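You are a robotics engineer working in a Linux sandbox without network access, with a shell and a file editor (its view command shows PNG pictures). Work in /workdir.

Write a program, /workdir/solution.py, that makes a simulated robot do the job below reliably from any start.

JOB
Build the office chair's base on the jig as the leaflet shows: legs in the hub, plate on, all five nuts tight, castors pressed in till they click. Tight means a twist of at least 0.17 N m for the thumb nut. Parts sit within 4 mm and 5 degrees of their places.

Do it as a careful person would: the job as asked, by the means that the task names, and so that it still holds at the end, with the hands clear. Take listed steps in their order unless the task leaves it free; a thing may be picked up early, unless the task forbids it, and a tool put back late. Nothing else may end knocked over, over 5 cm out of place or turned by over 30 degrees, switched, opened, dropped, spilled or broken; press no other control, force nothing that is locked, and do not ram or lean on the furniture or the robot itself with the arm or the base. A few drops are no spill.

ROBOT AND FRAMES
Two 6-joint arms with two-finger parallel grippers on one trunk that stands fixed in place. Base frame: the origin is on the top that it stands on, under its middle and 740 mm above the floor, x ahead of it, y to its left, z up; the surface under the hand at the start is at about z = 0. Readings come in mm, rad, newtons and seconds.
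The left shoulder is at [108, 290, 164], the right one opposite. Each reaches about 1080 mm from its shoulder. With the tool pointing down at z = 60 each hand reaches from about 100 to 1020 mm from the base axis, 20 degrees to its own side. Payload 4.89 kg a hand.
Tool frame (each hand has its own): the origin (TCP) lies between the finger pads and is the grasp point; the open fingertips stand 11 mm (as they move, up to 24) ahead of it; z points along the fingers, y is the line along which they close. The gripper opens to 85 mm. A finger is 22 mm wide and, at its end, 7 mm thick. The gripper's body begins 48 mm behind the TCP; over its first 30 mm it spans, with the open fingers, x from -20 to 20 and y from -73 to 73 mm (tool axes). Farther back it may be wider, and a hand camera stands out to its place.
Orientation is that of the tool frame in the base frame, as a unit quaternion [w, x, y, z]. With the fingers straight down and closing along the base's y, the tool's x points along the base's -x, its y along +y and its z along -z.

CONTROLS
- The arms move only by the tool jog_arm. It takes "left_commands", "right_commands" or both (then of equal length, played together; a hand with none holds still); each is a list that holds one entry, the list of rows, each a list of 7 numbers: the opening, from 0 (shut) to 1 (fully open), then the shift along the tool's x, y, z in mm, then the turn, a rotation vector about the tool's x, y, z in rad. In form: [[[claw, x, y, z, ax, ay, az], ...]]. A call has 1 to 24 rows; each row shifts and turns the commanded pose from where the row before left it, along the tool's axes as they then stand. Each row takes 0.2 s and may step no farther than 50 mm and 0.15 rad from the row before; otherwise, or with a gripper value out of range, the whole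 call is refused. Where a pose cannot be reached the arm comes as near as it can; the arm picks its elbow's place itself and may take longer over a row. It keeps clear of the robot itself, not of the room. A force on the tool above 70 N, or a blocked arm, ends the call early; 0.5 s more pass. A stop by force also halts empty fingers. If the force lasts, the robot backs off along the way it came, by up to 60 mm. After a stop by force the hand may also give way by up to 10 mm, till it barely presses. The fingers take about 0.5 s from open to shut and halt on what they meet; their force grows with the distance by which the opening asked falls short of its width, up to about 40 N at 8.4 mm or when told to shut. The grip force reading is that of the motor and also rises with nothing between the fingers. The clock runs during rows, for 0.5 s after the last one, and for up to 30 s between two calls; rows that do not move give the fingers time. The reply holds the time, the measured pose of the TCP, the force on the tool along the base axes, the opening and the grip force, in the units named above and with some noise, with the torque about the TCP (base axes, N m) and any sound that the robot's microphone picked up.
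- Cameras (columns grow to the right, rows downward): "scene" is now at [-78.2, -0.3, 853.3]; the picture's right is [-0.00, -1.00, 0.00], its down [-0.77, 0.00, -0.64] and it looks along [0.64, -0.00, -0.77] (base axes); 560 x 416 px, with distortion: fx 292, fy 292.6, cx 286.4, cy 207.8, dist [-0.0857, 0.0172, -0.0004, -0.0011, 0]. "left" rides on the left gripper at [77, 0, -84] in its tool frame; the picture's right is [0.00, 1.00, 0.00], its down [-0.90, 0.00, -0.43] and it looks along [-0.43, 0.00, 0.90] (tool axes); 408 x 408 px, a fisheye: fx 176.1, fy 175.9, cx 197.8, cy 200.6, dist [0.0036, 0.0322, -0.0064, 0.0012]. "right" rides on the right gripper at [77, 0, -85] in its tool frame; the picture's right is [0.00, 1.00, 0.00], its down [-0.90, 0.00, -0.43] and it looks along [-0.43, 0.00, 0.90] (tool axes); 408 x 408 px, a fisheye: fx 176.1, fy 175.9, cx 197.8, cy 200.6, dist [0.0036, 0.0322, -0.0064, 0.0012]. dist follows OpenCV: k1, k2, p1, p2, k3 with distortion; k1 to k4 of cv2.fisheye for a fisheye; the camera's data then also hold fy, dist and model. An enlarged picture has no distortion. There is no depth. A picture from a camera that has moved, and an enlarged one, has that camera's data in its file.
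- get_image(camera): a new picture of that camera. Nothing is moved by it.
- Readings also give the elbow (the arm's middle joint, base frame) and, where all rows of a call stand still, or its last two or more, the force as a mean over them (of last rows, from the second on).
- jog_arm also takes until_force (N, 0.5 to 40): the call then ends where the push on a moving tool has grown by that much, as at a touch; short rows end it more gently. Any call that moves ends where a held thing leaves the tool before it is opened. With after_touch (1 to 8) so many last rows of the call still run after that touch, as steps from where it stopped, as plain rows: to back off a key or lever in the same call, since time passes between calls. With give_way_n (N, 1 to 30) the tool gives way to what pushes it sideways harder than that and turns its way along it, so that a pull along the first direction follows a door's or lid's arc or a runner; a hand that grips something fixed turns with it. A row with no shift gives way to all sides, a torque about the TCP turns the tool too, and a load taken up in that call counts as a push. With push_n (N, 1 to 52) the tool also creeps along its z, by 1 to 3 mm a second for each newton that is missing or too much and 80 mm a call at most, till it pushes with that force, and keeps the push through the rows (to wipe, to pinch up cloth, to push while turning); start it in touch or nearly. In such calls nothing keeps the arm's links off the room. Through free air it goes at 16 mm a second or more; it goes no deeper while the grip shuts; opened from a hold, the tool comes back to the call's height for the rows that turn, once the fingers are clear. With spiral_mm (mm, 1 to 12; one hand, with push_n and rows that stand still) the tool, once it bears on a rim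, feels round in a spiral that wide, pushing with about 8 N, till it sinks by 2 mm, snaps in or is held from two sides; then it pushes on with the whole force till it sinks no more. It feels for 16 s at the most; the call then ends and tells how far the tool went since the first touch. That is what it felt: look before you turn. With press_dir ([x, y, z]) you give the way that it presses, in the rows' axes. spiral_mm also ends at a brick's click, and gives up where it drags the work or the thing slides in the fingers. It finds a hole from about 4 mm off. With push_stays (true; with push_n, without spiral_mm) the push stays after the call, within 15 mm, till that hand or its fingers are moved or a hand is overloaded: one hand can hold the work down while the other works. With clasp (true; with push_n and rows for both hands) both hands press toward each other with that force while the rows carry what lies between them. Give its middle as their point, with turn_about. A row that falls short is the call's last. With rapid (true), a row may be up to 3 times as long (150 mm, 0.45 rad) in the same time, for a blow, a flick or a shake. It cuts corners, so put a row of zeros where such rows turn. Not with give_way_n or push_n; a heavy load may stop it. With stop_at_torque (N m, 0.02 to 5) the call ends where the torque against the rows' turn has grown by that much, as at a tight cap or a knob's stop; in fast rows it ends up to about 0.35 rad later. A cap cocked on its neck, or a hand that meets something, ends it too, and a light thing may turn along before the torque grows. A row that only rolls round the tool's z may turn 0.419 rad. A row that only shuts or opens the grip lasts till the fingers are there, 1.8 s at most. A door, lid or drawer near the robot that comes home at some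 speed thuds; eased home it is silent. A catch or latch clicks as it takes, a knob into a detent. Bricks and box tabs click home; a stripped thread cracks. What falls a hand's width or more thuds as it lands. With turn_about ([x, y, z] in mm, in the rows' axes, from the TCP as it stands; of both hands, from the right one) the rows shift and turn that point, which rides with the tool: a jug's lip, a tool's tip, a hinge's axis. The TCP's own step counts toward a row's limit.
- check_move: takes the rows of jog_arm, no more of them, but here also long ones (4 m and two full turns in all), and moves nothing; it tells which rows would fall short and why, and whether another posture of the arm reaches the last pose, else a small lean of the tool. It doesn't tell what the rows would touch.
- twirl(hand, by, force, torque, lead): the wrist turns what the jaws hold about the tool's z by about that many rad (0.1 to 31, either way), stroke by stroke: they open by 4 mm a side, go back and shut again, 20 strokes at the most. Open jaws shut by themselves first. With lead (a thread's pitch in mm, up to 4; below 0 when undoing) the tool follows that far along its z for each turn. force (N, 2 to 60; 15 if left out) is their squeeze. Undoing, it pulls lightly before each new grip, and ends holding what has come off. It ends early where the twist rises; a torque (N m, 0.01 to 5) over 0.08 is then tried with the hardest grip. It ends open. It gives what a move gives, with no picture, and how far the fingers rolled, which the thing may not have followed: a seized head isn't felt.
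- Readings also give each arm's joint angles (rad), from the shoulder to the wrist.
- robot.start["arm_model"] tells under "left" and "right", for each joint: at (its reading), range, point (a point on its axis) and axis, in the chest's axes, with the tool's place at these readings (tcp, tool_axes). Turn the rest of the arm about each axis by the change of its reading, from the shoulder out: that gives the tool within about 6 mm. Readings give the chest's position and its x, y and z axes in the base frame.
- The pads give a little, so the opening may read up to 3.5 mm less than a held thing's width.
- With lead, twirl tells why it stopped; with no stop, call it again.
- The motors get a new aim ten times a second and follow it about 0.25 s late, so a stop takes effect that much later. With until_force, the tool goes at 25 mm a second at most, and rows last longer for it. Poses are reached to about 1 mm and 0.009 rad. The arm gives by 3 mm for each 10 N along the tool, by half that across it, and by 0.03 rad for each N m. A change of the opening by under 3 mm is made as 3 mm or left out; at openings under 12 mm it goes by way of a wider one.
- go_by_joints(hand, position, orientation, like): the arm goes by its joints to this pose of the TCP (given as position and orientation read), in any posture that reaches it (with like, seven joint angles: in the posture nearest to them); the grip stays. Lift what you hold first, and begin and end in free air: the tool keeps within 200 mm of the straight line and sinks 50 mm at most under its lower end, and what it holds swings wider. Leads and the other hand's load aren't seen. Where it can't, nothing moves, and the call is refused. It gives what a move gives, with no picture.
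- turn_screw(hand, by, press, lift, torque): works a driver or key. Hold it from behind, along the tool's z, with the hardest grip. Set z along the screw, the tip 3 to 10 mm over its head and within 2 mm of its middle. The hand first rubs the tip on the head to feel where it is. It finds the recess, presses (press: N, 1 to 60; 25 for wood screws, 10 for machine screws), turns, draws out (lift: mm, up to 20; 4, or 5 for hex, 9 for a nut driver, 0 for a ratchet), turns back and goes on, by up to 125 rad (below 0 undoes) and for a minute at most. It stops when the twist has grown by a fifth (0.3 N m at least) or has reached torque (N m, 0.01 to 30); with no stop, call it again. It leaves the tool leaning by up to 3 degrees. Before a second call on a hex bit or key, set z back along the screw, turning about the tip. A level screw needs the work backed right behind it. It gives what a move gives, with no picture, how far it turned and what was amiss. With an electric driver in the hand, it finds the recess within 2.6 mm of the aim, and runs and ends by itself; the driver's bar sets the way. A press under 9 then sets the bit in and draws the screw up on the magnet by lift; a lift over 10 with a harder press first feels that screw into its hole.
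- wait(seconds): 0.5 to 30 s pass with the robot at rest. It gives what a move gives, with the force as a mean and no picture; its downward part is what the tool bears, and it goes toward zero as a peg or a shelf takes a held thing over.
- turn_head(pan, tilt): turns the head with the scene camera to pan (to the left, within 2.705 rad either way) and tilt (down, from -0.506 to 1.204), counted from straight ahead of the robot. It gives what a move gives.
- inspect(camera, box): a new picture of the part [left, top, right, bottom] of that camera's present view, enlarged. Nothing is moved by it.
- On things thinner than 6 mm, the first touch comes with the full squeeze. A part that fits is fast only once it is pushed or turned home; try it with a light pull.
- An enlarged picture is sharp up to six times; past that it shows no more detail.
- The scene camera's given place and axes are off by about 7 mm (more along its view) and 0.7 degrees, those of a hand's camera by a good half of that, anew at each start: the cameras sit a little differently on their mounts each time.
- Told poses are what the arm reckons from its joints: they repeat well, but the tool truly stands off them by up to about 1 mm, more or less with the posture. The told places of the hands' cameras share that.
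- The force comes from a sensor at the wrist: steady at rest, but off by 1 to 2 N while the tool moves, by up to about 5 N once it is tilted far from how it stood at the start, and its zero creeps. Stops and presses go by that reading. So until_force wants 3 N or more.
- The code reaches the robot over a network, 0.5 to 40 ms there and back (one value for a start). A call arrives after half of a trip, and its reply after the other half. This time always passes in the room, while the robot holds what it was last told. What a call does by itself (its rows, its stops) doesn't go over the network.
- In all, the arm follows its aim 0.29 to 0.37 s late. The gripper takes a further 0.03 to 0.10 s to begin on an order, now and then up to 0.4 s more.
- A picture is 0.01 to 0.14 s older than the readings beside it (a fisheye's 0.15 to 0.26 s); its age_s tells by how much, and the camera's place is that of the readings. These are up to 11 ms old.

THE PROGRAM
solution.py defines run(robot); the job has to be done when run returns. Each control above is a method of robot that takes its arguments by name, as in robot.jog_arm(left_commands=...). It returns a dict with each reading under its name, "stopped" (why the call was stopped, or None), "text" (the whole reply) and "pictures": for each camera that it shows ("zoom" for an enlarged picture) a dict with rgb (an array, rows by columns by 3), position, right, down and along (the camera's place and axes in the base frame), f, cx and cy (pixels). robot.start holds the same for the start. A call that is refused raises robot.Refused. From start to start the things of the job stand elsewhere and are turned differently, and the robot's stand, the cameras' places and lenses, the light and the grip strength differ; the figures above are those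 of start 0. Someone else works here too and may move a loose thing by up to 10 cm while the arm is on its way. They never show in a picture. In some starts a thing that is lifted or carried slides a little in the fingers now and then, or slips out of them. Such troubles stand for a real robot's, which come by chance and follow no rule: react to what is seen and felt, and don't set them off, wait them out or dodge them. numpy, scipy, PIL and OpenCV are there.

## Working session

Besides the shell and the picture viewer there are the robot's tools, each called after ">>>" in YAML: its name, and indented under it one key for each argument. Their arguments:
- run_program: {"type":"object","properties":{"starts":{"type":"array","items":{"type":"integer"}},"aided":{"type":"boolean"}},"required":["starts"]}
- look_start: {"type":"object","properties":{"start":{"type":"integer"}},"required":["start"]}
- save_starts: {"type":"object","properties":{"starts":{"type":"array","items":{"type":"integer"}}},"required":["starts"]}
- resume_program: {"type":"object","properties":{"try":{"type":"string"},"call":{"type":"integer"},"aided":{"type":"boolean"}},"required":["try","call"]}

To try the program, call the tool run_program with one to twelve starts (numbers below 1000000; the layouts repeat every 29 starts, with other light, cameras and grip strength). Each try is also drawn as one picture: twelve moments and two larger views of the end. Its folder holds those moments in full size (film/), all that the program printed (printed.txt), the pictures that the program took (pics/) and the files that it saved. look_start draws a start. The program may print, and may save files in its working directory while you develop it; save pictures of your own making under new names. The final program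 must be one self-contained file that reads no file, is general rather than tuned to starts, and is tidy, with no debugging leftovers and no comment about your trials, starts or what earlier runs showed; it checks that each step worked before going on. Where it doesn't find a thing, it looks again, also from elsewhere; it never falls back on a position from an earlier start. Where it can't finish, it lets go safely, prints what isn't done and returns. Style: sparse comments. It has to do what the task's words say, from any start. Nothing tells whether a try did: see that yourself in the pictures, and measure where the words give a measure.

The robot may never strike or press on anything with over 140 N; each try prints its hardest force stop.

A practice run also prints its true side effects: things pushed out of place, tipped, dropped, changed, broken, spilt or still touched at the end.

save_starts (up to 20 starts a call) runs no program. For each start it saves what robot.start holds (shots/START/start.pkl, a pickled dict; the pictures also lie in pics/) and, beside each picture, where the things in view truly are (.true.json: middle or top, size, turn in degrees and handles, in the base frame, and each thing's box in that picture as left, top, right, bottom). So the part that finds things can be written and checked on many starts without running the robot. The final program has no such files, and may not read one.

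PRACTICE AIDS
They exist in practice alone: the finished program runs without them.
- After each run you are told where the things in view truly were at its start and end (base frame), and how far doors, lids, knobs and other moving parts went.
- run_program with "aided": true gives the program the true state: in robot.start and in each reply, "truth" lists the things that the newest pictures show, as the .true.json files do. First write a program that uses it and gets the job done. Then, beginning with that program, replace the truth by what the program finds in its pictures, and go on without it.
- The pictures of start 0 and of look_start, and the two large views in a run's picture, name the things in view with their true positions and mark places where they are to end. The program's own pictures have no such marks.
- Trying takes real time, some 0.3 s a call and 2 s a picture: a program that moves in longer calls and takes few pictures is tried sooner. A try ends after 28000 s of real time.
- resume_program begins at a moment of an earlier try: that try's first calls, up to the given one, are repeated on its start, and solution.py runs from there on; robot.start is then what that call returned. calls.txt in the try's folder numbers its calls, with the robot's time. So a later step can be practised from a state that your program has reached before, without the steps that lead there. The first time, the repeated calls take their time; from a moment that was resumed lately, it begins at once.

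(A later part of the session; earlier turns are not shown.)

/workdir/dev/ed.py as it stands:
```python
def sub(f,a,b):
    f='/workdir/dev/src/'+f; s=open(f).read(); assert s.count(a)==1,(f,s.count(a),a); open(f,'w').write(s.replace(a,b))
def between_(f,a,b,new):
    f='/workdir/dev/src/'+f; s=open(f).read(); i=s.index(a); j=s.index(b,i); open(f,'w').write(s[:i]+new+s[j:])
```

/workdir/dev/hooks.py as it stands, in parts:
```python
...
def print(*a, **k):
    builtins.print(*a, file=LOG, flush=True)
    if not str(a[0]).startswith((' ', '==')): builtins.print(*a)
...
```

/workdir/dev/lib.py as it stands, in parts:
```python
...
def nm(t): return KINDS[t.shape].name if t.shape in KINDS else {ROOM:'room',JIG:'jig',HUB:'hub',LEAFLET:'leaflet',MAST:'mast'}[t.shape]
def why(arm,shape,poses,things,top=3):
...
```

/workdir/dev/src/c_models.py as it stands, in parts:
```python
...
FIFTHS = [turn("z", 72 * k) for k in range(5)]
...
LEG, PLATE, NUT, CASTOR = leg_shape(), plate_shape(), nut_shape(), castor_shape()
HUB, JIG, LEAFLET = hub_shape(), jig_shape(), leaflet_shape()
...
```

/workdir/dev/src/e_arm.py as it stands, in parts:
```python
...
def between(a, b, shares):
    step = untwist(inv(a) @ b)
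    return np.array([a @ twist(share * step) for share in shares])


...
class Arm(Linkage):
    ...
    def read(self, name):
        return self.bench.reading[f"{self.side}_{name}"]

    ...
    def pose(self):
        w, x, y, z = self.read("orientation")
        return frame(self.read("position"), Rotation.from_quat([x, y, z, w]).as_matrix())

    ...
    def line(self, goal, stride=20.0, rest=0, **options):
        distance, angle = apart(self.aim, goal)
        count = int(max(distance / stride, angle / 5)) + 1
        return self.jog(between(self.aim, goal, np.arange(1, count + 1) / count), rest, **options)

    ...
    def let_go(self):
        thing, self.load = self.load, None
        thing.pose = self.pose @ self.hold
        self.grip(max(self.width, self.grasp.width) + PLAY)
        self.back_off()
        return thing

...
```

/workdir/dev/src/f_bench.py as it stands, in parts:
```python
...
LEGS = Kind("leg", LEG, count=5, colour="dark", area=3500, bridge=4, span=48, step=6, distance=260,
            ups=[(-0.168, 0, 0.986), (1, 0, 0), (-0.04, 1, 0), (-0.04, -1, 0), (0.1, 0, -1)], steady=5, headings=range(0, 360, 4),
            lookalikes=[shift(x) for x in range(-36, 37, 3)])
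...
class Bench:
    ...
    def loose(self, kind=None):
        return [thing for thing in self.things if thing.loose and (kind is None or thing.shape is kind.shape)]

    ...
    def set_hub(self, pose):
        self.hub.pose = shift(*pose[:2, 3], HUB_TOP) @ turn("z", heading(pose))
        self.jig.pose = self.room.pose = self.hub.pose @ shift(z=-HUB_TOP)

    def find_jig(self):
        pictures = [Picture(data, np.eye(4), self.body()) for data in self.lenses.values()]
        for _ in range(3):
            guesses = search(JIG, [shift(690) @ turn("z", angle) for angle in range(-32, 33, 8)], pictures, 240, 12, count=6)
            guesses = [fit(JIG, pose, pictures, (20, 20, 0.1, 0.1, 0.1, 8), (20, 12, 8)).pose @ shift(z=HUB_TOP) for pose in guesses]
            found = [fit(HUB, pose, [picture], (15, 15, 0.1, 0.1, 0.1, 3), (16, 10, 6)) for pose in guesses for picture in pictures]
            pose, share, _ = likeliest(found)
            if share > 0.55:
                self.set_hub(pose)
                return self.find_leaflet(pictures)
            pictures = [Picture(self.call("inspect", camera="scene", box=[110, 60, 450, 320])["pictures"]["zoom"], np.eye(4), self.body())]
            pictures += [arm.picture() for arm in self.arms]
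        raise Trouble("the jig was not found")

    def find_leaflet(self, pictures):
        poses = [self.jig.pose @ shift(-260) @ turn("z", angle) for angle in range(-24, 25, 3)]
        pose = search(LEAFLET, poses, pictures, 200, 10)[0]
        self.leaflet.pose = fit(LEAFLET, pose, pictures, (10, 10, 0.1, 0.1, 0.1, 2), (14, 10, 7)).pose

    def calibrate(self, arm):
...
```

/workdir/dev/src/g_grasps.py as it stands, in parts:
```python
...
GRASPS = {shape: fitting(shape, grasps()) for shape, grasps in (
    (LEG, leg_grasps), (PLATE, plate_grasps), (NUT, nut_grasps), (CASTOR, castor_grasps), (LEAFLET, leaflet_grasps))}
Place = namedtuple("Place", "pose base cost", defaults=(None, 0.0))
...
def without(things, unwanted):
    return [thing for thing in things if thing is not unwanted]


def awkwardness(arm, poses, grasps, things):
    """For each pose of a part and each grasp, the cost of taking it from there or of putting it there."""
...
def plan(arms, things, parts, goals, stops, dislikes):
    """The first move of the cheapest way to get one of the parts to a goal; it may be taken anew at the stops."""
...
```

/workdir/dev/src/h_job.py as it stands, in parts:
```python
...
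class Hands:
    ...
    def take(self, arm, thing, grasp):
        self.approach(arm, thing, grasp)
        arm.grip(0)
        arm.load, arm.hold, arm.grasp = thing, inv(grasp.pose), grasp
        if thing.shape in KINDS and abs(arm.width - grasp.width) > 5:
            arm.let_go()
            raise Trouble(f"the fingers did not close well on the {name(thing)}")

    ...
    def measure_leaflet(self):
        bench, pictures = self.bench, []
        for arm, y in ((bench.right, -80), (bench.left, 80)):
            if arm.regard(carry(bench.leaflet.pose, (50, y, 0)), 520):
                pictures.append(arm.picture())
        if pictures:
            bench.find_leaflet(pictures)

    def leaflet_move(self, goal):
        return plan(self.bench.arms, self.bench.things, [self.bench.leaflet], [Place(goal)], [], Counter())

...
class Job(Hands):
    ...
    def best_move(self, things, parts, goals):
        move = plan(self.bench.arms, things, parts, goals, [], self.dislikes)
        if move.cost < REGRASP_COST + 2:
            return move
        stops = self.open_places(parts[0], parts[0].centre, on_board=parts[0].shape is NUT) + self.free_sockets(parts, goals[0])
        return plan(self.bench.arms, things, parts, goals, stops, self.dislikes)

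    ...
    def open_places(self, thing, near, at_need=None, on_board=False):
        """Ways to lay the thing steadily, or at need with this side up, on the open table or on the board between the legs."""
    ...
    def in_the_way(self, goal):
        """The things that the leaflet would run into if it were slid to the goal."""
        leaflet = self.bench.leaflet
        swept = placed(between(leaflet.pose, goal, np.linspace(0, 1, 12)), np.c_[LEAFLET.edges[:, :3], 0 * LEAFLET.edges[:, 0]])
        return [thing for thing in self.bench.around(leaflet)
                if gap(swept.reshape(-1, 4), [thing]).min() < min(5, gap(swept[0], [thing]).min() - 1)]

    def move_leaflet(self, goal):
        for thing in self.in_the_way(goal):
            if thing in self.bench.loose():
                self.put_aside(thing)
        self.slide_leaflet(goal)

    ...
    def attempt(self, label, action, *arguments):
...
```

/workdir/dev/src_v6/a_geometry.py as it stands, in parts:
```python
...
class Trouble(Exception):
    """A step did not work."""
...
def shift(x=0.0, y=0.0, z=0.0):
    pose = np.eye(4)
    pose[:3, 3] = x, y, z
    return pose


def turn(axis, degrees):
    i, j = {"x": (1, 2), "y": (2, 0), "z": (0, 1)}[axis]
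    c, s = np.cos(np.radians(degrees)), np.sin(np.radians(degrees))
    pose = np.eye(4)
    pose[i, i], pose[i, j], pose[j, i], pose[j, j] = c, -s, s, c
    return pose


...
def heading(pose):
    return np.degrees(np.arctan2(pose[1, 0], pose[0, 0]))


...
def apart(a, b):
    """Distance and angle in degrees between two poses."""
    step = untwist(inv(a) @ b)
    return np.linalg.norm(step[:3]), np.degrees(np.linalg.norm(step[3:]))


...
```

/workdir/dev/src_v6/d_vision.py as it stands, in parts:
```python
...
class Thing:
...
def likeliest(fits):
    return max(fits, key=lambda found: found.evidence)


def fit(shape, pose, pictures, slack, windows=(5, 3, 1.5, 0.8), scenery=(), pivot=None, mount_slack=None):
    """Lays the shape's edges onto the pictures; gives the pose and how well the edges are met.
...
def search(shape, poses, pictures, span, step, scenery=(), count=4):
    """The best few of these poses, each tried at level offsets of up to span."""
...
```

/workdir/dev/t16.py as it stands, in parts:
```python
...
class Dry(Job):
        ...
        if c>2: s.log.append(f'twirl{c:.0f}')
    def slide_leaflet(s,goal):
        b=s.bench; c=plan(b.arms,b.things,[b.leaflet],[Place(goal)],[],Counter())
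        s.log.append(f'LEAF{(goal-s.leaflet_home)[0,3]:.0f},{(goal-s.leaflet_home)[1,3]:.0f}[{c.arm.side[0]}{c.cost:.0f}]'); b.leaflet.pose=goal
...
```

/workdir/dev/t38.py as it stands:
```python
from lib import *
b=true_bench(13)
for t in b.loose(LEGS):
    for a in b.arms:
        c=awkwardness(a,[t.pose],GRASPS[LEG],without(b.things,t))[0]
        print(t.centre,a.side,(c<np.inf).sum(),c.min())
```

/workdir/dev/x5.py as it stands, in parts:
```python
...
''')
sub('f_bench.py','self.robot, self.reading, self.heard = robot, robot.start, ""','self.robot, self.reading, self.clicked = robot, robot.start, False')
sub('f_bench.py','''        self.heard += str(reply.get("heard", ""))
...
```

```bash
cd /workdir/dev; grep -n "take #\|^==\|put_aside\|slide_leaflet" ../runs/040_start13/log.txt | head -24 | cut -c1-260; cat >> t38.py <<'E'
for t in b.loose(LEGS)[3:]:
    why(b.right,LEG,[t.pose],without(b.things,t),4)
    why(b.left,LEG,[t.pose],without(b.things,t),2)
why(b.right,LEG,[b.hub.pose@FIFTHS[4]],[t for t in b.things if not t.loose],4)
E
python3 t38.py | tail -22
```

```text
1:== finding the jig call 0 t=0.0 real 0 missing [5, 1, 5, 5]
46:== leg 1 call 78 t=151.5 real 255 missing [0, 0, 0, 0]
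49:  take #84 right leg at [ 419.7 -506.2   17.9] cost 2.0 w 45.4 g [137.1   0.    4.1] ypr [180. -10. 180.] to seat [ 615.6 -105.8   62. ] ypr [71.9  0.   0. ]
58:== leg 2 call 98 t=200.8 real 320 missing [0, 0, 0, 0]
61:  take #103 right leg at [ 499.9 -506.6   19.3] cost 3.6 w 45.4 g [139.2   0.    3.6] ypr [180. -20. 180.] to seat [ 615.6 -105.8   62. ] ypr [143.9   0.    0. ]
71:  take #116 right leg at [ 507.4 -510.6   17.7] cost 4.7 w 43.4 g [160.2   0.    7.4] ypr [180. -10. 180.] to seat [ 615.6 -105.8   62. ] ypr [143.9   0.    0. ]
80:== leg 3 call 129 t=270.5 real 417 missing [0, 0, 0, 0]
82:  slide_leaflet #129 
83:  take #129 left leaflet at [ 274.2 -121.6  131.6] 
90:  take #156 right leg at [ 580.  -506.6   17.7] cost 2.5 w 47.3 g [114.1   0.    0.8] ypr [180. -10. 180.] to seat [ 615.6 -105.8   62. ] ypr [-0.1  0.   0. ]
102:== leg 4 call 172 t=375.4 real 509 missing [0, 0, 0, 0]
105:  take #178 right leg at [ 660.1 -506.3   17.9] cost 7.8 w 43.4 g [162.3   0.    6.9] ypr [180. -20. 180.] to seat [ 615.6 -105.8   62. ] ypr [-144.1    0.     0. ]
115:== leg 5 call 191 t=420.3 real 550 missing [0, 0, 0, 0]
117:  put_aside #191 thumb nut [376.3 167.    9.9]
120:  take #198 left thumb nut at [377.  166.   10.4] cost 0.2 w 24 g [-0.  -0.  31.7] ypr [-157.5    0.  -180. ] to table [537.5 475.1   0. ] ypr [0. 0. 0.]
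129:  slide_leaflet #209 
130:  take #209 left leaflet at [ 283.6 -219.1  131.6] cost 0.2 w 24 g [-0.  -0.  31.7] ypr [-157.5    0.  -180. ] to table [537.5 475.1   0. ] ypr [0. 0. 0.]
137:  slide_leaflet #229 
138:  take #229 right leaflet at [ 259.7 -143.3  131.6] 
144:  take #251 right leg at [ 739.8 -506.5   17.6] cost 0.2 w 47.3 g [112.   0.   1.] ypr [180.   0. 180.] to seat [ 615.6 -105.8   62. ] ypr [-72.1   0.    0. ]
154:== clamp plate call 265 t=604.5 real 672 missing [0, 0, 0, 0]
157:  take #271 left clamp plate at [750.1 399.9   8.9] cost 0.2 w 55 g [-0.  -0.  24.8] ypr [ -90.    0. -180.] to seat [ 615.6 -105.8   62. ] ypr [-0.1  0.   0. ]
167:== thumb nut 1 call 285 t=643.5 real 700 missing [0, 0, 0, 0]
170:  take #291 left thumb nut at [588.5 390.7   8.6] cost 0.6 w 24 g [ 0.  -0.  31.7] ypr [-22.5   0.  180. ] to seat [662.  -72.2  70.3] ypr [35.9  0.   0. ]
[ 580.   -505.91   18.19] right 7 3.7291860062643964
[ 660.   -505.91   18.19] left 0 inf
[ 660.   -505.91   18.19] right 0 inf
[ 740.   -505.91   18.19] left 0 inf
[ 740.   -505.91   18.19] right 0 inf
   right 55 reachable
      -4.5 w 43.4 z [-0.   -0.64 -0.77] q [-0.09  0.61  1.85  2.53  2.26 -1.69] [('leaflet', 'arm', -5, (0, 4))]
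      -4.5 w 43.4 z [-0.   -0.64 -0.77] q [-0.09  0.61  1.85  2.53  2.26  1.45] [('leaflet', 'arm', -5, (0, 4))]
      -5.2 w 43.4 z [-0.   -0.5  -0.87] q [-0.15  0.56  1.85  2.49  2.08 -1.74] [('leaflet', 'arm', -6, (0, 4))]
      -5.2 w 43.4 z [-0.   -0.5  -0.87] q [-0.15  0.56  1.85  2.49  2.08  1.4 ] [('leaflet', 'arm', -6, (0, 4))]
   left 0 reachable
   right 55 reachable
      -12.9 w 43.4 z [-0.   -0.64 -0.77] q [-0.08  0.74  1.59  2.39  2.26 -1.67] [('leaflet', 'arm', -22, (0, 5))]
      -12.9 w 43.4 z [-0.   -0.64 -0.77] q [-0.08  0.74  1.59  2.39  2.26  1.47] [('leaflet', 'arm', -22, (0, 5))]
      -12.9 w 43.4 z [-0.   -0.5  -0.87] q [-0.13  0.69  1.59  2.36  2.08 -1.72] [('leaflet', 'arm', -22, (0, 4))]
      -12.9 w 43.4 z [-0.   -0.5  -0.87] q [-0.13  0.69  1.59  2.36  2.08  1.42] [('leaflet', 'arm', -22, (0, 4))]
   left 0 reachable
   right 55 reachable
      20.0 w 47.3 z [ 0.11 -0.33 -0.94] q [0.26 0.52 1.72 2.26 1.92 1.52] []
      20.0 w 47.3 z [ 0.11 -0.33 -0.94] q [ 0.26  0.52  1.72  2.26  1.92 -1.62] []
      20.0 w 47.3 z [ 0.05 -0.17 -0.98] q [0.2  0.5  1.73 2.25 1.74 1.45] []
      20.0 w 47.3 z [ 0.05 -0.17 -0.98] q [ 0.2   0.5   1.73  2.25  1.74 -1.69] []
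```

```bash
cd /workdir/dev; sed -n 281,326p src/h_job.py; cat > t39.py <<'E'
exec(open('t16.py').read().split("if __name__")[0])
j=Dry(13)
for st in j.steps[:4]: j.attempt(*st)
b=j.bench; print(j.log)
parts=b.loose(LEGS); goals=[Place(b.hub.pose@FIFTHS[4],b.hub)]; others=without(b.things,b.leaflet)
for x,y in itertools.product((0,-25),range(-200,201,40)):
    pose=shift(x,y)@j.leaflet_home
    print(x,y,[nm(t) for t in j.in_the_way(pose)],j.leaflet_move(pose).cost,j.best_move([*others,Thing(LEAFLET,pose)],parts,goals).cost, [awkwardness(a,[pose],GRASPS[LEAFLET],others).min().round(1) for a in b.arms])
E
python3 t39.py
```

```text
        if costs[k][g] == np.inf:
            raise Trouble("no hand gets straight over the thumb nut")
        arm = bench.arms[k]
        self.approach(arm, nut, grasps[g])
        above = nut.pose @ grasps[g].pose @ shift(z=-BACK)
        stopped = self.twirl(arm, 2 * np.pi * (THREAD + 2.5))
        arm.travel(above)
        picture = arm.picture(nut.centre, NUT.radius + 10)
        nut.pose, share, _ = likeliest([fit(NUT, nut.pose @ shift(z=-drop) @ turn("z", angle), [picture], (0.3, 0.3, 2, 0.5, 0.5, 8),
                                            (2, 1.2, 0.8), bench.around(nut)) for drop in (0, 2.5, 5) for angle in (0, 15, 30)])
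        if "torque" not in stopped or share < SURE:
            raise Trouble("the thumb nut did not come tight")
        if (inv(seat) @ nut.pose)[2, 3] > THREAD / 2:
            self.approach(arm, nut, min(grasps, key=lambda grasp: apart(nut.pose @ grasp.pose, above)[1]))
            self.twirl(arm, -2 * np.pi * (THREAD / 2 + 1))
            raise Trouble("the thumb nut stuck above the plate")

    def measure_leaflet(self):
        bench, pictures = self.bench, []
        for arm, y in ((bench.right, -80), (bench.left, 80)):
            if arm.regard(carry(bench.leaflet.pose, (50, y, 0)), 520):
                pictures.append(arm.picture())
        if pictures:
            bench.find_leaflet(pictures)

    def leaflet_move(self, goal):
        return plan(self.bench.arms, self.bench.things, [self.bench.leaflet], [Place(goal)], [], Counter())

    def slide_leaflet(self, goal):
        cost, leaflet, arm, grasp, _ = self.leaflet_move(goal)
        if cost == np.inf:
            raise Trouble("the leaflet is out of reach")
        self.take(arm, leaflet, grasp)
        for pose in (shift(z=4) @ leaflet.pose, shift(z=4) @ goal, goal):
            if arm.line(pose @ grasp.pose, stride=5, until_force=8):
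                break
        arm.let_go()
        self.measure_leaflet()
        if apart(leaflet.pose, goal)[0] > 15:
            raise Trouble("the leaflet did not slide to where it should")


# ---------------------------------------------------------------- the job

SWIVEL_COST = 40.0
ATTEMPTS = 12
{'leg': 90, 'clamp plate': 180, 'thumb nut': 240, 'castor': 366, 'leaflet': 54}
['Rle2', 'Rle3', 'LEAF0,-200[r5]', 'Rle2', 'Rle6']
0 -200 [] 1.9404505582377933 inf [np.float64(1.1), np.float64(0.6)]
0 -160 [] 1.9404505582377933 inf [np.float64(1.1), np.float64(0.6)]
0 -120 [] 1.9404505582377933 inf [np.float64(1.1), np.float64(0.6)]
0 -80 [] 1.9404505582377933 inf [np.float64(1.1), np.float64(0.6)]
0 -40 [] 2.834857073347264 inf [np.float64(1.0), np.float64(0.6)]
0 0 [] 4.9715570749080165 inf [np.float64(0.8), np.float64(0.6)]
0 40 [] 6.358344001290914 inf [np.float64(0.6), np.float64(0.6)]
0 80 ['thumb nut', 'thumb nut'] inf 0.05880625000000017 [np.float64(0.6), np.float64(0.6)]
0 120 ['thumb nut', 'thumb nut'] inf 0.05880625000000017 [np.float64(0.6), np.float64(0.6)]
0 160 ['jig', 'thumb nut', 'thumb nut'] inf 0.05880625000000017 [np.float64(0.6), np.float64(1.1)]
0 200 ['jig', 'thumb nut', 'thumb nut'] inf 0.05880625000000017 [np.float64(0.6), np.float64(1.1)]
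-25 -200 [] 1.9785303837893202 inf [np.float64(inf), np.float64(0.6)]
-25 -160 [] 2.863988672426107 inf [np.float64(1.1), np.float64(0.6)]
-25 -120 [] 2.3565256772444103 inf [np.float64(1.1), np.float64(0.6)]
-25 -80 [] 2.361618791165143 inf [np.float64(1.1), np.float64(1.0)]
-25 -40 [] 6.358344001290914 inf [np.float64(1.1), np.float64(1.1)]
-25 0 [] 6.358344001290914 inf [np.float64(1.1), np.float64(1.1)]
-25 40 [] 6.358344001290914 inf [np.float64(1.1), np.float64(1.1)]
-25 80 ['thumb nut'] inf 0.1969682226839593 [np.float64(0.6), np.float64(1.1)]
-25 120 ['thumb nut', 'thumb nut'] inf 0.05880625000000017 [np.float64(0.6), np.float64(1.1)]
-25 160 ['thumb nut', 'thumb nut'] inf 0.05880625000000017 [np.float64(0.6), np.float64(1.1)]
-25 200 ['thumb nut', 'thumb nut'] inf 0.05880625000000017 [np.float64(0.6), np.float64(1.1)]
```

```bash
cd /workdir/dev; sed -n '80,90p;127,143p' ../runs/040_start13/log.txt | cut -c1-300; grep -n -B9 "did not slide" ../runs/040_start6/log.txt | cut -c1-300;  grep -n -B9 "did not slide" ../runs/040_start13/log.txt | tail -10 | cut -c1-300; grep -n "LEAFLET" src/c_models.py; sed -n '/def leaflet_shape/,/^$/p' src/c_models.py
```

```text
== leg 3 call 129 t=270.5 real 417 missing [0, 0, 0, 0]
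  make_room #129 cost inf
  slide_leaflet #129 
  take #129 left leaflet at [ 274.2 -121.6  131.6] 
    grip #135 w=2.8 F=[1.7, 0.8, 0.6] T=[-0.07, 0.27, -0.09]
   -> width 2.8
    find_leaflet leaflet [146, 149] [ 2.5 -4.   0.1 -0.2 -0.4 -0.8] 0.42 -24 [ 378.8 -231.     0.7] ypr [-6.9 -0.4 -0.2]
leg 3: the leaflet did not slide to where it should
    study leg [154, 156] [ 0.9 -0.3 -2.2 -2.9 -1.1 -0.3] 0.87 195 | est-true [-0.  -0.6  0.7] yaw 90.0 tilt 10
    recognise leg [154, 156] -> [ 579.9 -657.7   53. ] ypr [89.9  9.8  0.4] 0.87 193 | est-true [ 0.1 -0.6  0.7] yaw 90.0 tilt 10 12.4s
  take #156 right leg at [ 580.  -506.6   17.7] cost 2.5 w 47.3 g [114.1   0.    0.8] ypr [180. -10. 180.] to seat [ 615.6 -105.8   62. ] ypr [-0.1  0.   0. ]
    fitted nut [206] [  1.7   0.6  -0.7  -0.3  -0.  -13.6] 0.81 4 | est-true [ 0.5 -0.5 -0.7] yaw -157.0 tilt 2
    #207 t=456.9 jog_arm {'until_force': 4} p=[534.9, 474.4, 31.9] F=[0.4, 0.4, 0.2] w=24.5 g=46.8 ['stopped in row 13 (left hand): TOUCH']
  slide_leaflet #209 
  take #209 left leaflet at [ 283.6 -219.1  131.6] cost 0.2 w 24 g [-0.  -0.  31.7] ypr [-157.5    0.  -180. ] to table [537.5 475.1   0. ] ypr [0. 0. 0.]
    grip #215 w=2.8 F=[2.4, 1.2, 0.6] T=[-0.26, 0.15, -0.12]
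   -> width 2.8
    find_leaflet leaflet [224, 227] [-1.4  1.8  0.1 -0.1 -0.1 -0.7] 0.72 33 [ 354.2 -154.9    0.2] ypr [-6.8 -0.1 -0.1]
leg 5: the leaflet did not slide to where it should
  look_at #227 [428.4  96.3   0. ] 300
  make_room #229 cost inf
  slide_leaflet #229 
  take #229 right leaflet at [ 259.7 -143.3  131.6] 
    grip #233 w=2.8 F=[-1.0, 1.8, 3.1] T=[-0.25, -0.05, -0.22]
   -> width 2.8
    find_leaflet leaflet [240, 243] [ 1.4 -6.1  0.1  0.1 -0.1 -0.8] 0.61 23 [367.1 -52.5   0.3] ypr [-7.  -0.1  0.1]
    study leg [249, 251] [-0.7 -0.   0.2  0.  -0.2  0.2] 0.92 237 | est-true [-0.2 -0.5  0.6] yaw 90.0 tilt 10
    recognise leg [249, 251] -> [ 739.7 -657.6   52.7] ypr [89.9  9.7  0.6] 0.92 236 | est-true [-0.2 -0.5  0.6] yaw 90.0 tilt 10 5.2s
63-    fitted castor [102] [-0.5  0.7  0.4 -0.1  0.3  0.1] 0.71 54 | est-true [1.4 0.2 2. ] yaw 0.0 tilt 90
64-    #103 t=215.5 jog_arm {'until_force': 4} p=[820.9, 418.6, 34.7] F=[0.7, -0.3, 1.0] w=53.1 g=38.3 ['stopped in row 12 (left hand): TOUCH']
65-  make_room #105 cost 17.6
66-  slide_leaflet #105 
67-  take #105 right leaflet at [415.3 -31.  131.6] cost 2.7 w 53.5 g [21.   8.8 33.6] ypr [180.  35. -90.] to table [798.8 452.7  24. ] ypr [ 0.  0. 90.]
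68-    grip #110 w=2.9 F=[1.1, -2.4, 0.9] T=[0.25, -0.01, 0.22]
69-   -> width 2.9
70-    #114 t=248.9 jog_arm {'until_force': 8} p=[356.5, -230.0, 266.6] F=[1.3, -1.6, -0.2] w=2.9 g=33.3 ['stopped in row 1 (right hand): TOUCH']
71-    find_leaflet leaflet [119, 122] [-3.6 -2.7 -0.   0.1 -0.1  1. ] 0.34 -22 [ 512.2 -125.5    0.2] ypr [-2.  -0.1  0.1]
72:leg 1: the leaflet did not slide to where it should
--
109-    fitted nut [181] [ 0.6 -0.1 -0.2 -0.3  0.3 -1.2] 0.83 15 | est-true [ 0.2  1.5 -1.7] yaw 111.0 tilt 4
110-    fitted nut [181] [ 0.7 -0.3  0.  -0.  -0.1 11.3] 0.85 10 | est-true [ 0.3  1.3 -1.5] yaw 111.0 tilt 4
111-    fitted nut [181] [ 0.6 -0.4  0.   0.1 -0.8 -8.3] 0.77 10 | est-true [ 0.2  1.2 -1.5] yaw 111.0 tilt 4
112-    #182 t=397.3 jog_arm {'until_force': 4} p=[585.1, 525.7, 31.2] F=[0.1, 0.6, 1.1] w=24.4 g=37.8 ['stopped in row 13 (left hand): TOUCH']
113-  slide_leaflet #184 
114-  take #184 left leaflet at [ 417.  -122.3  131.5] cost 0.2 w 24 g [ 0.  -0.  31.7] ypr [-67.5   0.  180. ] to table [586.2 526.    0. ] ypr [0. 0. 0.]
115-    grip #189 w=2.9 F=[-0.1, -0.5, 0.1] T=[0.06, -0.11, 0.1]
116-   -> width 2.9
117-    find_leaflet leaflet [200, 203] [-1.1  2.1  0.1  0.1 -0.   1.4] 0.70 35 [504.6  20.1   0.1] ypr [-1.6 -0.   0.1]
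118:leg 3: the leaflet did not slide to where it should
125-    fitted nut [206] [ 1.8  0.6 -0.8 -0.7 -0.3 -0. ] 0.81 10 | est-true [ 0.6 -0.5 -0.8] yaw -157.0 tilt 2
126-    fitted nut [206] [ 1.6  0.5 -0.6 -0.8 -0.6 13.2] 0.79 4 | est-true [ 0.4 -0.5 -0.6] yaw -157.0 tilt 2
127-    fitted nut [206] [  1.7   0.6  -0.7  -0.3  -0.  -13.6] 0.81 4 | est-true [ 0.5 -0.5 -0.7] yaw -157.0 tilt 2
128-    #207 t=456.9 jog_arm {'until_force': 4} p=[534.9, 474.4, 31.9] F=[0.4, 0.4, 0.2] w=24.5 g=46.8 ['stopped in row 13 (left hand): TOUCH']
129-  slide_leaflet #209 
130-  take #209 left leaflet at [ 283.6 -219.1  131.6] cost 0.2 w 24 g [-0.  -0.  31.7] ypr [-157.5    0.  -180. ] to table [537.5 475.1   0. ] ypr [0. 0. 0.]
131-    grip #215 w=2.8 F=[2.4, 1.2, 0.6] T=[-0.26, 0.15, -0.12]
132-   -> width 2.8
133-    find_leaflet leaflet [224, 227] [-1.4  1.8  0.1 -0.1 -0.1 -0.7] 0.72 33 [ 354.2 -154.9    0.2] ypr [-6.8 -0.1 -0.1]
134:leg 5: the leaflet did not slide to where it should
131:HUB, JIG, LEAFLET = hub_shape(), jig_shape(), leaflet_shape()
def leaflet_shape():
    """The leaflet on its stand, from the middle of its lower edge."""
    shape = Shape(14)
    shape.solid(np.vstack([box([0, -3], [-210, 210], [4]), box([-151, -154], [-210, 210], [263])]))
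    shape.solid(box([-190, 0], [-210, 210], [0, 4]))
    shape.line((0, -210, 4), (-151, -210, 263), (-151, 210, 263), (0, 210, 4), (0, -210, 4))
    shape.line((-20, -210, 4), (-190, -210, 4), (-190, 210, 4), (-20, 210, 4))
    for side in (-131, 131):
        shape.solid(np.vstack([box([-180, 0], [side - 1, side + 1], [4]), box([-122], [side - 1, side + 1], [205])]))
        shape.line((-40, side + np.sign(side), 4), (-180, side + np.sign(side), 4))
    return shape
```

```bash
cd /workdir/dev; python3 - <<'E'
from ed import *
sub('f_bench.py',"""                self.set_hub(pose)
                return self.find_leaflet(pictures)
""","""                self.set_hub(pose)
                self.leaflet.pose = self.jig.pose @ shift(-260)
                return self.find_leaflet(pictures)
""")
sub('f_bench.py',"""        poses = [self.jig.pose @ shift(-260) @ turn("z", angle) for angle in range(-24, 25, 3)]
        pose = search(LEAFLET, poses, pictures, 200, 10)[0]
        self.leaflet.pose = fit(LEAFLET, pose, pictures, (10, 10, 0.1, 0.1, 0.1, 2), (14, 10, 7)).pose
""","""        expected = shift(*self.leaflet.pose[:2, 3]) @ turn("z", heading(self.leaflet.pose))
        poses = search(LEAFLET, [expected @ turn("z", angle) for angle in range(-24, 25, 3)], pictures, 200, 10)
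        self.leaflet.pose = likeliest(fit(LEAFLET, pose, pictures, (10, 10, 0.1, 0.1, 0.1, 2), (14, 10, 7)) for pose in (poses[0], expected)).pose
""")
between_('h_job.py',"    def leaflet_move(self, goal):","\n\n# ---------------------------------------------------------------- the job",'''    def leaflet_move(self, goal):
        bench = self.bench
        stops = [Place(pose) for pose in between(bench.leaflet.pose, goal, (0.3, 0.5, 0.7))]
        return plan(bench.arms, bench.things, [bench.leaflet], [Place(goal)], stops, Counter())

    def slide_leaflet(self, goal):
        for _ in range(4):
            cost, leaflet, arm, grasp, place = self.leaflet_move(goal)
            if cost == np.inf:
                raise Trouble("the leaflet is out of reach")
            self.take(arm, leaflet, grasp)
            for pose in (shift(z=4) @ leaflet.pose, shift(z=4) @ place.pose, place.pose):
                if arm.line(pose @ grasp.pose, stride=5, until_force=8):
                    break
            arm.let_go()
            self.measure_leaflet()
            if apart(leaflet.pose, goal)[0] < 15:
                return
        raise Trouble("the leaflet did not slide to where it should")
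''')
E
cat ed.py; sed -n '/def leaflet_move/,/^SWIVEL/p' src/h_job.py; sed -n '/^def search/,/^def /p' src/d_vision.py
```

```text
def sub(f,a,b):
    f='/workdir/dev/src/'+f; s=open(f).read(); assert s.count(a)==1,(f,s.count(a),a); open(f,'w').write(s.replace(a,b))
def between_(f,a,b,new):
    f='/workdir/dev/src/'+f; s=open(f).read(); i=s.index(a); j=s.index(b,i); open(f,'w').write(s[:i]+new+s[j:])
    def leaflet_move(self, goal):
        bench = self.bench
        stops = [Place(pose) for pose in between(bench.leaflet.pose, goal, (0.3, 0.5, 0.7))]
        return plan(bench.arms, bench.things, [bench.leaflet], [Place(goal)], stops, Counter())

    def slide_leaflet(self, goal):
        for _ in range(4):
            cost, leaflet, arm, grasp, place = self.leaflet_move(goal)
            if cost == np.inf:
                raise Trouble("the leaflet is out of reach")
            self.take(arm, leaflet, grasp)
            for pose in (shift(z=4) @ leaflet.pose, shift(z=4) @ place.pose, place.pose):
                if arm.line(pose @ grasp.pose, stride=5, until_force=8):
                    break
            arm.let_go()
            self.measure_leaflet()
            if apart(leaflet.pose, goal)[0] < 15:
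                return
        raise Trouble("the leaflet did not slide to where it should")


# ---------------------------------------------------------------- the job

SWIVEL_COST = 40.0
def search(shape, poses, pictures, span, step, scenery=(), count=4):
    """The best few of these poses, each tried at level offsets of up to span."""
    ticks = np.arange(-span, span + step / 2, step)
    offsets = box(ticks, ticks, [0])
    scores, counts = np.zeros((len(poses), len(offsets))), np.zeros((len(poses), len(offsets)))
    ways = circle((0, 0, 0), "z", 1, np.arange(16) * 22.5)[1][:, :2].astype(np.float32)
    for picture in pictures:
        reach = max(1, round(0.7 * step * picture.scale(carry(poses[0], shape.centre))))
        image, noise = picture.smooth(max(1, reach // 3))
        slope = np.stack([cv2.Sobel(image.sum(2), cv2.CV_32F, *order) for order in ((1, 0), (0, 1))], -1) * max(1, reach // 3) / 7
        size = norm(slope, axis=2, keepdims=True) + 1e-6
        answer = np.sqrt(((size - 2 * noise - 0.005) / 0.1).clip(0, 1)) * (slope @ ways.T / size).clip(0) ** 8
        answer = cv2.dilate(answer, cv2.getStructuringElement(cv2.MORPH_ELLIPSE, (2 * reach + 1,) * 2))
        answer = np.dstack([answer, np.maximum(answer, np.roll(answer, 8, axis=2))]) - 0.7 * answer.mean(2, keepdims=True)
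        for k, pose in enumerate(poses):
            rows = picture.edges(shape, pose, scenery) if span < shape.radius / 2 else shape.outline(carry(inv(pose), picture.eye))
            rows = rows[::1 + len(rows) // 150]
            _, across, sided = picture.trace(rows, pose)
            pixels = picture.project(carry(pose, rows[:, :3]) + offsets[:, None]).round()
            inside = picture.frames(pixels)
            u, v = np.moveaxis((pixels * inside[..., None]).astype(int), -1, 0)
            scores[k] += (answer[v, u, np.argmax(across @ ways.T, axis=1) + 16 * ~sided] * inside).sum(1)
            counts[k] += inside.sum(1)
    scores /= counts + 0.2 * counts.max() + 1
    best = []
    for index in np.argsort(-scores, axis=None)[:400]:
        k, j = divmod(index, len(offsets))
        pose = shift(*offsets[j]) @ poses[k]
        if len(best) < count and all(norm(carry(pose, shape.corners) - carry(other, shape.corners), axis=1).max() > 3 * step
                                     for other in best):
            best.append(pose)
    return best
```

```bash
cd /workdir/dev; cat > t40.py <<'E'
exec(open('t16.py').read().split("if __name__")[0])
for n,x,y in [tuple(map(int,a.split(','))) for a in sys.argv[1:]]:
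    j=Dry(n); t0=time.time(); b=j.bench
    d=shift(x-b.hub.pose[0,3],y-b.hub.pose[1,3]); b.set_hub(d@b.hub.pose); b.leaflet.pose=d@b.leaflet.pose; j.leaflet_home=b.leaflet.pose
    for t in b.loose(): t.pose=d@t.pose
    for st in j.steps:
        ok=j.attempt(*st); j.log.append('|')
        if not ok: break
    j.move_leaflet(j.leaflet_home) if apart(j.leaflet_home,j.bench.leaflet.pose)[0]>15 else 0
    print(n,b.hub.pose[:2,3],' '.join(j.log),f'{time.time()-t0:.0f}s',flush=True)
E
sed -i 's/^    def slide_leaflet(s,goal):/    def slide_leaflet(s,goal):\n        b=s.bench; c=s.leaflet_move(goal)\n        if c.cost==np.inf: raise Trouble("leaflet out of reach")\n        s.log.append(f"LEAF{(goal-s.leaflet_home)[0,3]:.0f},{(goal-s.leaflet_home)[1,3]:.0f}[{c.arm.side[0]}{c.cost:.0f}]"); b.leaflet.pose=goal\n    def old(s,goal):/' t16.py
(python3 t40.py 13,615,-105 6,765,-105 7,765,95 1,615,95 2,615,-105 9,765,45 16,665,-5 > o1.txt &  python3 t40.py 4,715,-5 0,765,-55 3,715,95 10,665,-105 15,615,95 17,765,95 5,665,-55 > o2.txt; wait); cat o1.txt o2.txt
```

```text
{'leg': 90, 'clamp plate': 180, 'thumb nut': 240, 'castor': 366, 'leaflet': 54}
13 [ 615. -105.] Rle2 | Rle3 | LEAF0,-200[r5] Rle2 | Rle6 | Lth0>table Lth0>table LEAF0,80[r12] Rle0 | Lcl0 | Lth0 | Lth0 | Lth0 | Lth0 | Lth0 | Lca11 Lca22 | Rca7>own Rca0~ Rca0 | Lca8>own Lca0~ Lca0 | Lca8>own Rca0~ Rca0 | Lca12>table Lca4 Rca0 | LEAF0,0[r3] 58s
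6 [ 765. -105.] Lca3>table Rle0 | Rle0 | Rle0 | Rle1 | Rle2 | Lcl0 | Rth0 | Lth0 | Lth1 | Lth0 | Lth1 | LEAF0,160[l1] Rca18>table Rca10 Rca19 | Lca14>OTHER Rca0 Rca0 | Lca6>own Lca0~ Lca0 | Lca6>own Rca0~ Rca0 | Lca12 Rca0 | LEAF0,0[l1] 94s
leg 3: there is no way to take a leg to its seat
7 [765.  95.] Lle1 | Rle0 | | 3s
1 [615.  95.] Rle2 | Rle0 | Lle7 | Rle2 | Rle0 | Lcl0 | Lth0 | Lth0 | Lth0 | Lth0 | Lca4>table Lth0 | Lca4 Lca10 | Lca6>own Rca0~ Rca0 | Lca6>own Lca0~ Lca0 | Lca6>own Lca0~ Lca0 | Lca9 Lca0 | 46s
2 [ 615. -105.] Rle0 | Rle0 | Rle0 | Rle2 | Rle10 | Lcl0 | Lth0 | Lth0 | Lth0 | Lth0 | Lth0 | Lca9>own Lca3~ Rca1 | Rca6>own Rca0~ Rca0 | Lca6 Lca0 | Lca11>own Rca0~ Rca0 | Lca8>own Rca0~ Rca0 | 50s
leg 3: there is no way to take a leg to its seat
9 [765.  45.] Lca4>table Lle4 | Rle0 | | 5s
16 [665.  -5.] Rle0 | Lca3>table Rle0 | Rle1 | Rle2 | Rle0 | Lcl0 | Lth0 | Lth0 | Lth0 | Lth0 | Lth0 | Lca14 Rca29 | Lca6>own Rca0~ Rca0 | Lca6>own Lca0~ Lca0 | Lca9>own Rca1~ Lca0 | Lca18>table Lca4 Rca0 | 52s
{'leg': 90, 'clamp plate': 180, 'thumb nut': 240, 'castor': 366, 'leaflet': 54}
4 [715.  -5.] Rle0 | Rle0 | Rle1 | Rle2 | Rle0 | Lcl0 | Lth0 | Lth0 | Lth0 | Lth1 | Lth2 | Lca13 Lca28 | Lca8>own Rca0~ Rca0 | Lca16>table Lca6>own Lca0~ Lca0 | Lca13>table Lca6>own Lca0~ Lca0 | Lca13>table Lca4 Rca0 | 60s
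0 [765. -55.] Rle0 | Rle0 | Rle1 | Rle2 | Rle1 | Lcl0 | Rth0 | Lth0 | Lth1 | Lth0 | Lth2 | LEAF0,-40[r1] Lca17>table Lca10 Lca19 | Rca6 Rca0 | Lca16>table Lca6>own Lca0~ Lca0 | Lca4 Lca0 | Lca7>own Rca0~ Rca0 | LEAF0,0[r1] 91s
leg 3: there is no way to take a leg to its seat
3 [715.  95.] Lle2 | Rle0 | | 3s
10 [ 665. -105.] Lca8>table Rle0 | Rle0 | Rle0 | Rle1 | Rle0 | Lcl0 | Lth0 | Lth0 | Lth0 | Lth0 | Lth0 | Rca3 Rca5 | Lca11>OTHER Rca0 Rca0 | Lca6>own Lca0~ Lca0 | Rca5 Rca0 | Lca9 Rca0 | 37s
15 [615.  95.] Lca4>table Rle0 | Rle0 | Rle0 | Rle2 | Rle0 | Lcl3 | Lth0 | Lth0 | Lth0 | Lth1 | Lth2 | Lca13>table Rca4 Rca14 | Lca6>own Rca0~ Rca0 | Lca6>own Lca0~ Lca0 | Lca11>own Lca0~ Lca0 | LEAF0,-80[l3] Lca11>own Lca0~ Lca0 | LEAF0,0[l3] 59s
leg 3: there is no way to take a leg to its seat
17 [765.  95.] Lle1 | Rle0 | | 3s
5 [665. -55.] Rle0 | Rle0 | Rle0 | Rle2 | Rle1 | Lcl0 | Lth0 | Lth0 | Lth0 | Lth0 | Lth0 | Lca9 Lca18 | Lca8>own Rca0~ Rca0 | Lca12>own Lca0~ Lca0 | Lca6>own Rca1~ Rca1 | Lca5 Rca0 | 46s
```

```bash
cd /workdir/dev; cat > t41.py <<'E'
exec(open('t16.py').read().split("if __name__")[0])
for n,x,y in [tuple(map(int,a.split(','))) for a in sys.argv[1:]]:
    j=Dry(n); t0=time.time(); b=j.bench
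    d=shift(x-b.hub.pose[0,3],y-b.hub.pose[1,3]); b.set_hub(d@b.hub.pose); b.leaflet.pose=d@b.leaflet.pose; j.leaflet_home=b.leaflet.pose
    for t in b.loose(): t.pose=d@t.pose
    for st in j.steps[:2]: j.attempt(*st)
    print(j.log, 'leaflet', b.leaflet.pose[:2,3])
    parts=b.loose(LEGS); goals=[Place(b.hub.pose@FIFTHS[0],b.hub)]; others=without(b.things,b.leaflet)
    print('no leaflet',j.best_move(others,parts,goals).cost)
    for a in b.arms: why(a,LEG,[goals[0].pose],b.things,2)
    for x,y in itertools.product((0,),range(-200,201,40)):
        pose=shift(x,y)@j.leaflet_home
        print(x,y,[nm(t) for t in j.in_the_way(pose)],round(j.leaflet_move(pose).cost,1),j.best_move([*others,Thing(LEAFLET,pose)],parts,goals).cost)
E
python3 t41.py 9,765,45 3,715,95 7,765,95
```

```text
{'leg': 90, 'clamp plate': 180, 'thumb nut': 240, 'castor': 366, 'leaflet': 54}
['Lca4>table', 'Lle4', 'Rle0'] leaflet [530.56  21.19]
no leaflet inf
   left 22 reachable
      17.7 w 47.3 z [ 0.34  0.   -0.94] q [0.31 0.97 0.98 2.29 1.68 0.29] []
      17.7 w 47.3 z [ 0.34  0.   -0.94] q [ 0.31  0.97  0.98  2.29  1.68 -2.85] []
   right 19 reachable
      17.1 w 47.3 z [ 0.5   0.   -0.87] q [0.43 1.06 0.9  2.44 1.78 0.38] []
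      17.1 w 47.3 z [ 0.5   0.   -0.87] q [ 0.43  1.06  0.9   2.44  1.78 -2.76] []
0 -200 [] 1.1 inf
0 -160 [] 1.4 inf
0 -120 [] 1.3 inf
0 -80 [] 1.1 inf
0 -40 [] 1.1 inf
0 0 [] 1.1 inf
0 40 ['jig'] 1.1 inf
0 80 ['jig'] 1.1 inf
0 120 ['jig', 'thumb nut'] 1.1 inf
0 160 ['jig', 'thumb nut', 'thumb nut'] 1.1 inf
0 200 ['jig', 'thumb nut', 'thumb nut'] 1.1 inf
['Lle2', 'Rle0'] leaflet [437.89 121.45]
no leaflet inf
   left 30 reachable
      16.4 w 47.3 z [ 0.5   0.   -0.87] q [0.28 0.8  1.42 2.73 1.71 0.25] []
      16.4 w 47.3 z [ 0.5   0.   -0.87] q [ 0.28  0.8   1.42  2.73  1.71 -2.9 ] []
   right 25 reachable
      16.7 w 47.3 z [ 0.5   0.   -0.87] q [0.51 1.02 0.97 2.45 1.82 0.45] []
      16.7 w 47.3 z [ 0.5   0.   -0.87] q [ 0.51  1.02  0.97  2.45  1.82 -2.69] []
0 -200 [] 3.1 inf
0 -160 [] 2.7 inf
0 -120 [] 1.9 inf
0 -80 [] 1.1 inf
0 -40 [] 1.1 inf
0 0 [] 1.1 inf
0 40 ['jig'] 1.1 inf
0 80 ['jig'] 1.1 inf
0 120 ['jig'] 1.1 inf
0 160 ['jig', 'thumb nut'] 1.1 inf
0 200 ['jig', 'thumb nut'] 1.1 inf
['Lle1', 'Rle0'] leaflet [515.7  92. ]
no leaflet inf
   left 26 reachable
      20.0 w 47.3 z [ 0.34  0.   -0.94] q [0.25 0.92 1.09 2.34 1.66 0.24] []
      20.0 w 47.3 z [ 0.34  0.   -0.94] q [ 0.25  0.92  1.09  2.34  1.66 -2.91] []
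   right 19 reachable
      -1.8 w 47.3 z [ 0.64  0.   -0.77] q [ 0.51  1.12  0.87  2.63  1.89 -2.74] [('leaflet', 'arm', 0, (0, 10))]
      -3.3 w 47.3 z [ 0.64  0.   -0.77] q [0.51 1.12 0.87 2.63 1.89 0.4 ] [('hub', 'hand', -3, (0, 65)), ('leaflet', 'arm', 0, (0, 10))]
0 -200 [] 1.1 inf
0 -160 [] 1.1 inf
0 -120 [] 1.1 inf
0 -80 [] 1.1 inf
0 -40 [] 1.1 inf
0 0 [] 1.1 inf
0 40 [] 1.1 inf
0 80 ['thumb nut'] 1.1 inf
0 120 ['thumb nut'] 1.1 inf
0 160 ['thumb nut'] 1.1 inf
0 200 ['thumb nut'] 1.1 inf
```

```bash
cd /workdir/dev; cat > t42.py <<'E'
exec(open('t16.py').read().split("if __name__")[0])
for n,x,y in [tuple(map(int,a.split(','))) for a in sys.argv[1:]]:
    j=Dry(n); t0=time.time(); b=j.bench
    d=shift(x-b.hub.pose[0,3],y-b.hub.pose[1,3]); b.set_hub(d@b.hub.pose); b.leaflet.pose=d@b.leaflet.pose; j.leaflet_home=b.leaflet.pose
    for t in b.loose(): t.pose=d@t.pose
    for st in j.steps[:2]: j.attempt(*st)
    parts=b.loose(LEGS); goal=b.hub.pose@FIFTHS[0]; others=without(b.things,b.leaflet); G=GRASPS[LEG]
    for a in b.arms:
        c=awkwardness(a,[goal],G,others)[0]
        print(a.side,[(k,G[k].pose[:3,3].round(0)[0],G[k].pose[:3,2].round(2)[0],c[k].round(1)) for k in np.flatnonzero(c<np.inf)])
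        for t in parts:
            c=awkwardness(a,[t.pose],G,without(others,t))[0]; print('   ',t.centre,np.flatnonzero(c<np.inf))
    print(len(j.open_places(parts[0],parts[0].centre)))
E
python3 t42.py 9,765,45 3,715,95 | sed 's/np.float64//g;s/np.int64//g'
```

```text
{'leg': 90, 'clamp plate': 180, 'thumb nut': 240, 'castor': 366, 'leaflet': 54}
left [((3), (104.0), (0.64), (3.6)), ((4), (106.0), (0.5), (0.6)), ((5), (106.0), (0.5), (3.0)), ((6), (108.0), (0.34), (0.2)), ((7), (108.0), (0.34), (2.6)), ((8), (110.0), (0.17), (0.1)), ((9), (110.0), (0.17), (2.5)), ((21), (127.0), (0.64), (3.7)), ((22), (129.0), (0.5), (0.6)), ((23), (129.0), (0.5), (3.1)), ((24), (131.0), (0.34), (0.2)), ((25), (131.0), (0.34), (2.7)), ((26), (133.0), (0.17), (0.1)), ((27), (133.0), (0.17), (2.5)), ((38), (150.0), (0.64), (2.9)), ((39), (150.0), (0.64), (3.7)), ((40), (152.0), (0.5), (0.6)), ((41), (152.0), (0.5), (3.1)), ((42), (154.0), (0.34), (0.2)), ((43), (154.0), (0.34), (2.8))]
    [ 730.   -355.91   18.19] [52 53]
    [ 810.   -355.91   18.19] []
    [ 890.   -355.91   18.19] []
right [((3), (104.0), (0.64), (2.9)), ((4), (106.0), (0.5), (0.6)), ((5), (106.0), (0.5), (2.3)), ((6), (108.0), (0.34), (0.2)), ((7), (108.0), (0.34), (1.9)), ((19), (126.0), (0.77), (3.9)), ((21), (127.0), (0.64), (3.0)), ((22), (129.0), (0.5), (0.6)), ((23), (129.0), (0.5), (2.3)), ((24), (131.0), (0.34), (0.2)), ((25), (131.0), (0.34), (1.9)), ((37), (148.0), (0.77), (3.9)), ((38), (150.0), (0.64), (2.9)), ((39), (150.0), (0.64), (3.1)), ((40), (152.0), (0.5), (0.6)), ((41), (152.0), (0.5), (2.4))]
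    [ 730.   -355.91   18.19] [10 11 12 13 14 15 16 17 26 27 28 29 30 31 32 33 34 35 36 44 45 46 47 48 49 50 51 52 53 54]
    [ 810.   -355.91   18.19] [10 11 12 13 14 15 16 17 26 27 28 29 30 31 32 33 34 35 36 44 45 46 47 48 49 50 51 52 53 54]
    [ 890.   -355.91   18.19] [10 11 12 13 14 15 16 17 26 27 28 29 30 31 32 33 34 35 36 44 45 46 47 48 49 50 51 52 53 54]
0
left [((4), (106.0), (0.5), (0.6)), ((5), (106.0), (0.5), (3.3)), ((6), (108.0), (0.34), (0.2)), ((7), (108.0), (0.34), (3.0)), ((8), (110.0), (0.17), (0.1)), ((9), (110.0), (0.17), (2.8)), ((10), (112.0), (0.0), (0.0)), ((11), (112.0), (0.0), (2.8)), ((12), (114.0), (-0.17), (0.1)), ((13), (114.0), (-0.17), (3.0)), ((21), (127.0), (0.64), (4.0)), ((22), (129.0), (0.5), (0.6)), ((23), (129.0), (0.5), (3.4)), ((24), (131.0), (0.34), (0.2)), ((25), (131.0), (0.34), (3.0)), ((26), (133.0), (0.17), (0.1)), ((27), (133.0), (0.17), (2.9)), ((28), (135.0), (0.0), (0.0)), ((29), (135.0), (0.0), (2.9)), ((38), (150.0), (0.64), (2.9)), ((39), (150.0), (0.64), (4.0)), ((40), (152.0), (0.5), (0.6)), ((41), (152.0), (0.5), (3.4)), ((42), (154.0), (0.34), (0.2)), ((43), (154.0), (0.34), (3.1)), ((44), (156.0), (0.17), (0.1)), ((45), (156.0), (0.17), (2.9)), ((46), (158.0), (0.0), (0.0)), ((47), (158.0), (0.0), (2.9))]
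    [ 680.   -305.91   18.19] [14 15 16 17 30 31 32 33 34 35 48 49 50 51 52 53]
    [ 760.   -305.91   18.19] [36 52 53]
    [ 840.   -305.91   18.19] []
right [((1), (103.0), (0.77), (3.9)), ((3), (104.0), (0.64), (2.3)), ((4), (106.0), (0.5), (0.6)), ((5), (106.0), (0.5), (1.7)), ((6), (108.0), (0.34), (0.2)), ((7), (108.0), (0.34), (1.3)), ((8), (110.0), (0.17), (0.1)), ((9), (110.0), (0.17), (1.1)), ((19), (126.0), (0.77), (3.3)), ((21), (127.0), (0.64), (2.4)), ((22), (129.0), (0.5), (0.6)), ((23), (129.0), (0.5), (1.8)), ((24), (131.0), (0.34), (0.2)), ((25), (131.0), (0.34), (1.4)), ((37), (148.0), (0.77), (3.4)), ((38), (150.0), (0.64), (2.9)), ((39), (150.0), (0.64), (2.5)), ((40), (152.0), (0.5), (0.6)), ((41), (152.0), (0.5), (1.9)), ((42), (154.0), (0.34), (0.2)), ((43), (154.0), (0.34), (1.5))]
    [ 680.   -305.91   18.19] [10 11 12 13 14 15 16 17 26 27 28 29 30 31 32 33 34 35 36 44 45 46 47 48 49 50 51 52 53 54]
    [ 760.   -305.91   18.19] [10 11 12 13 14 15 16 17 26 27 28 29 30 31 32 33 34 35 36 44 45 46 47 48 49 50 51 52 53 54]
    [ 840.   -305.91   18.19] [10 11 12 13 14 15 16 17 26 27 28 29 30 31 32 33 34 35 36 44 45 46 47 48 49 50 51 52 53 54]
0
```

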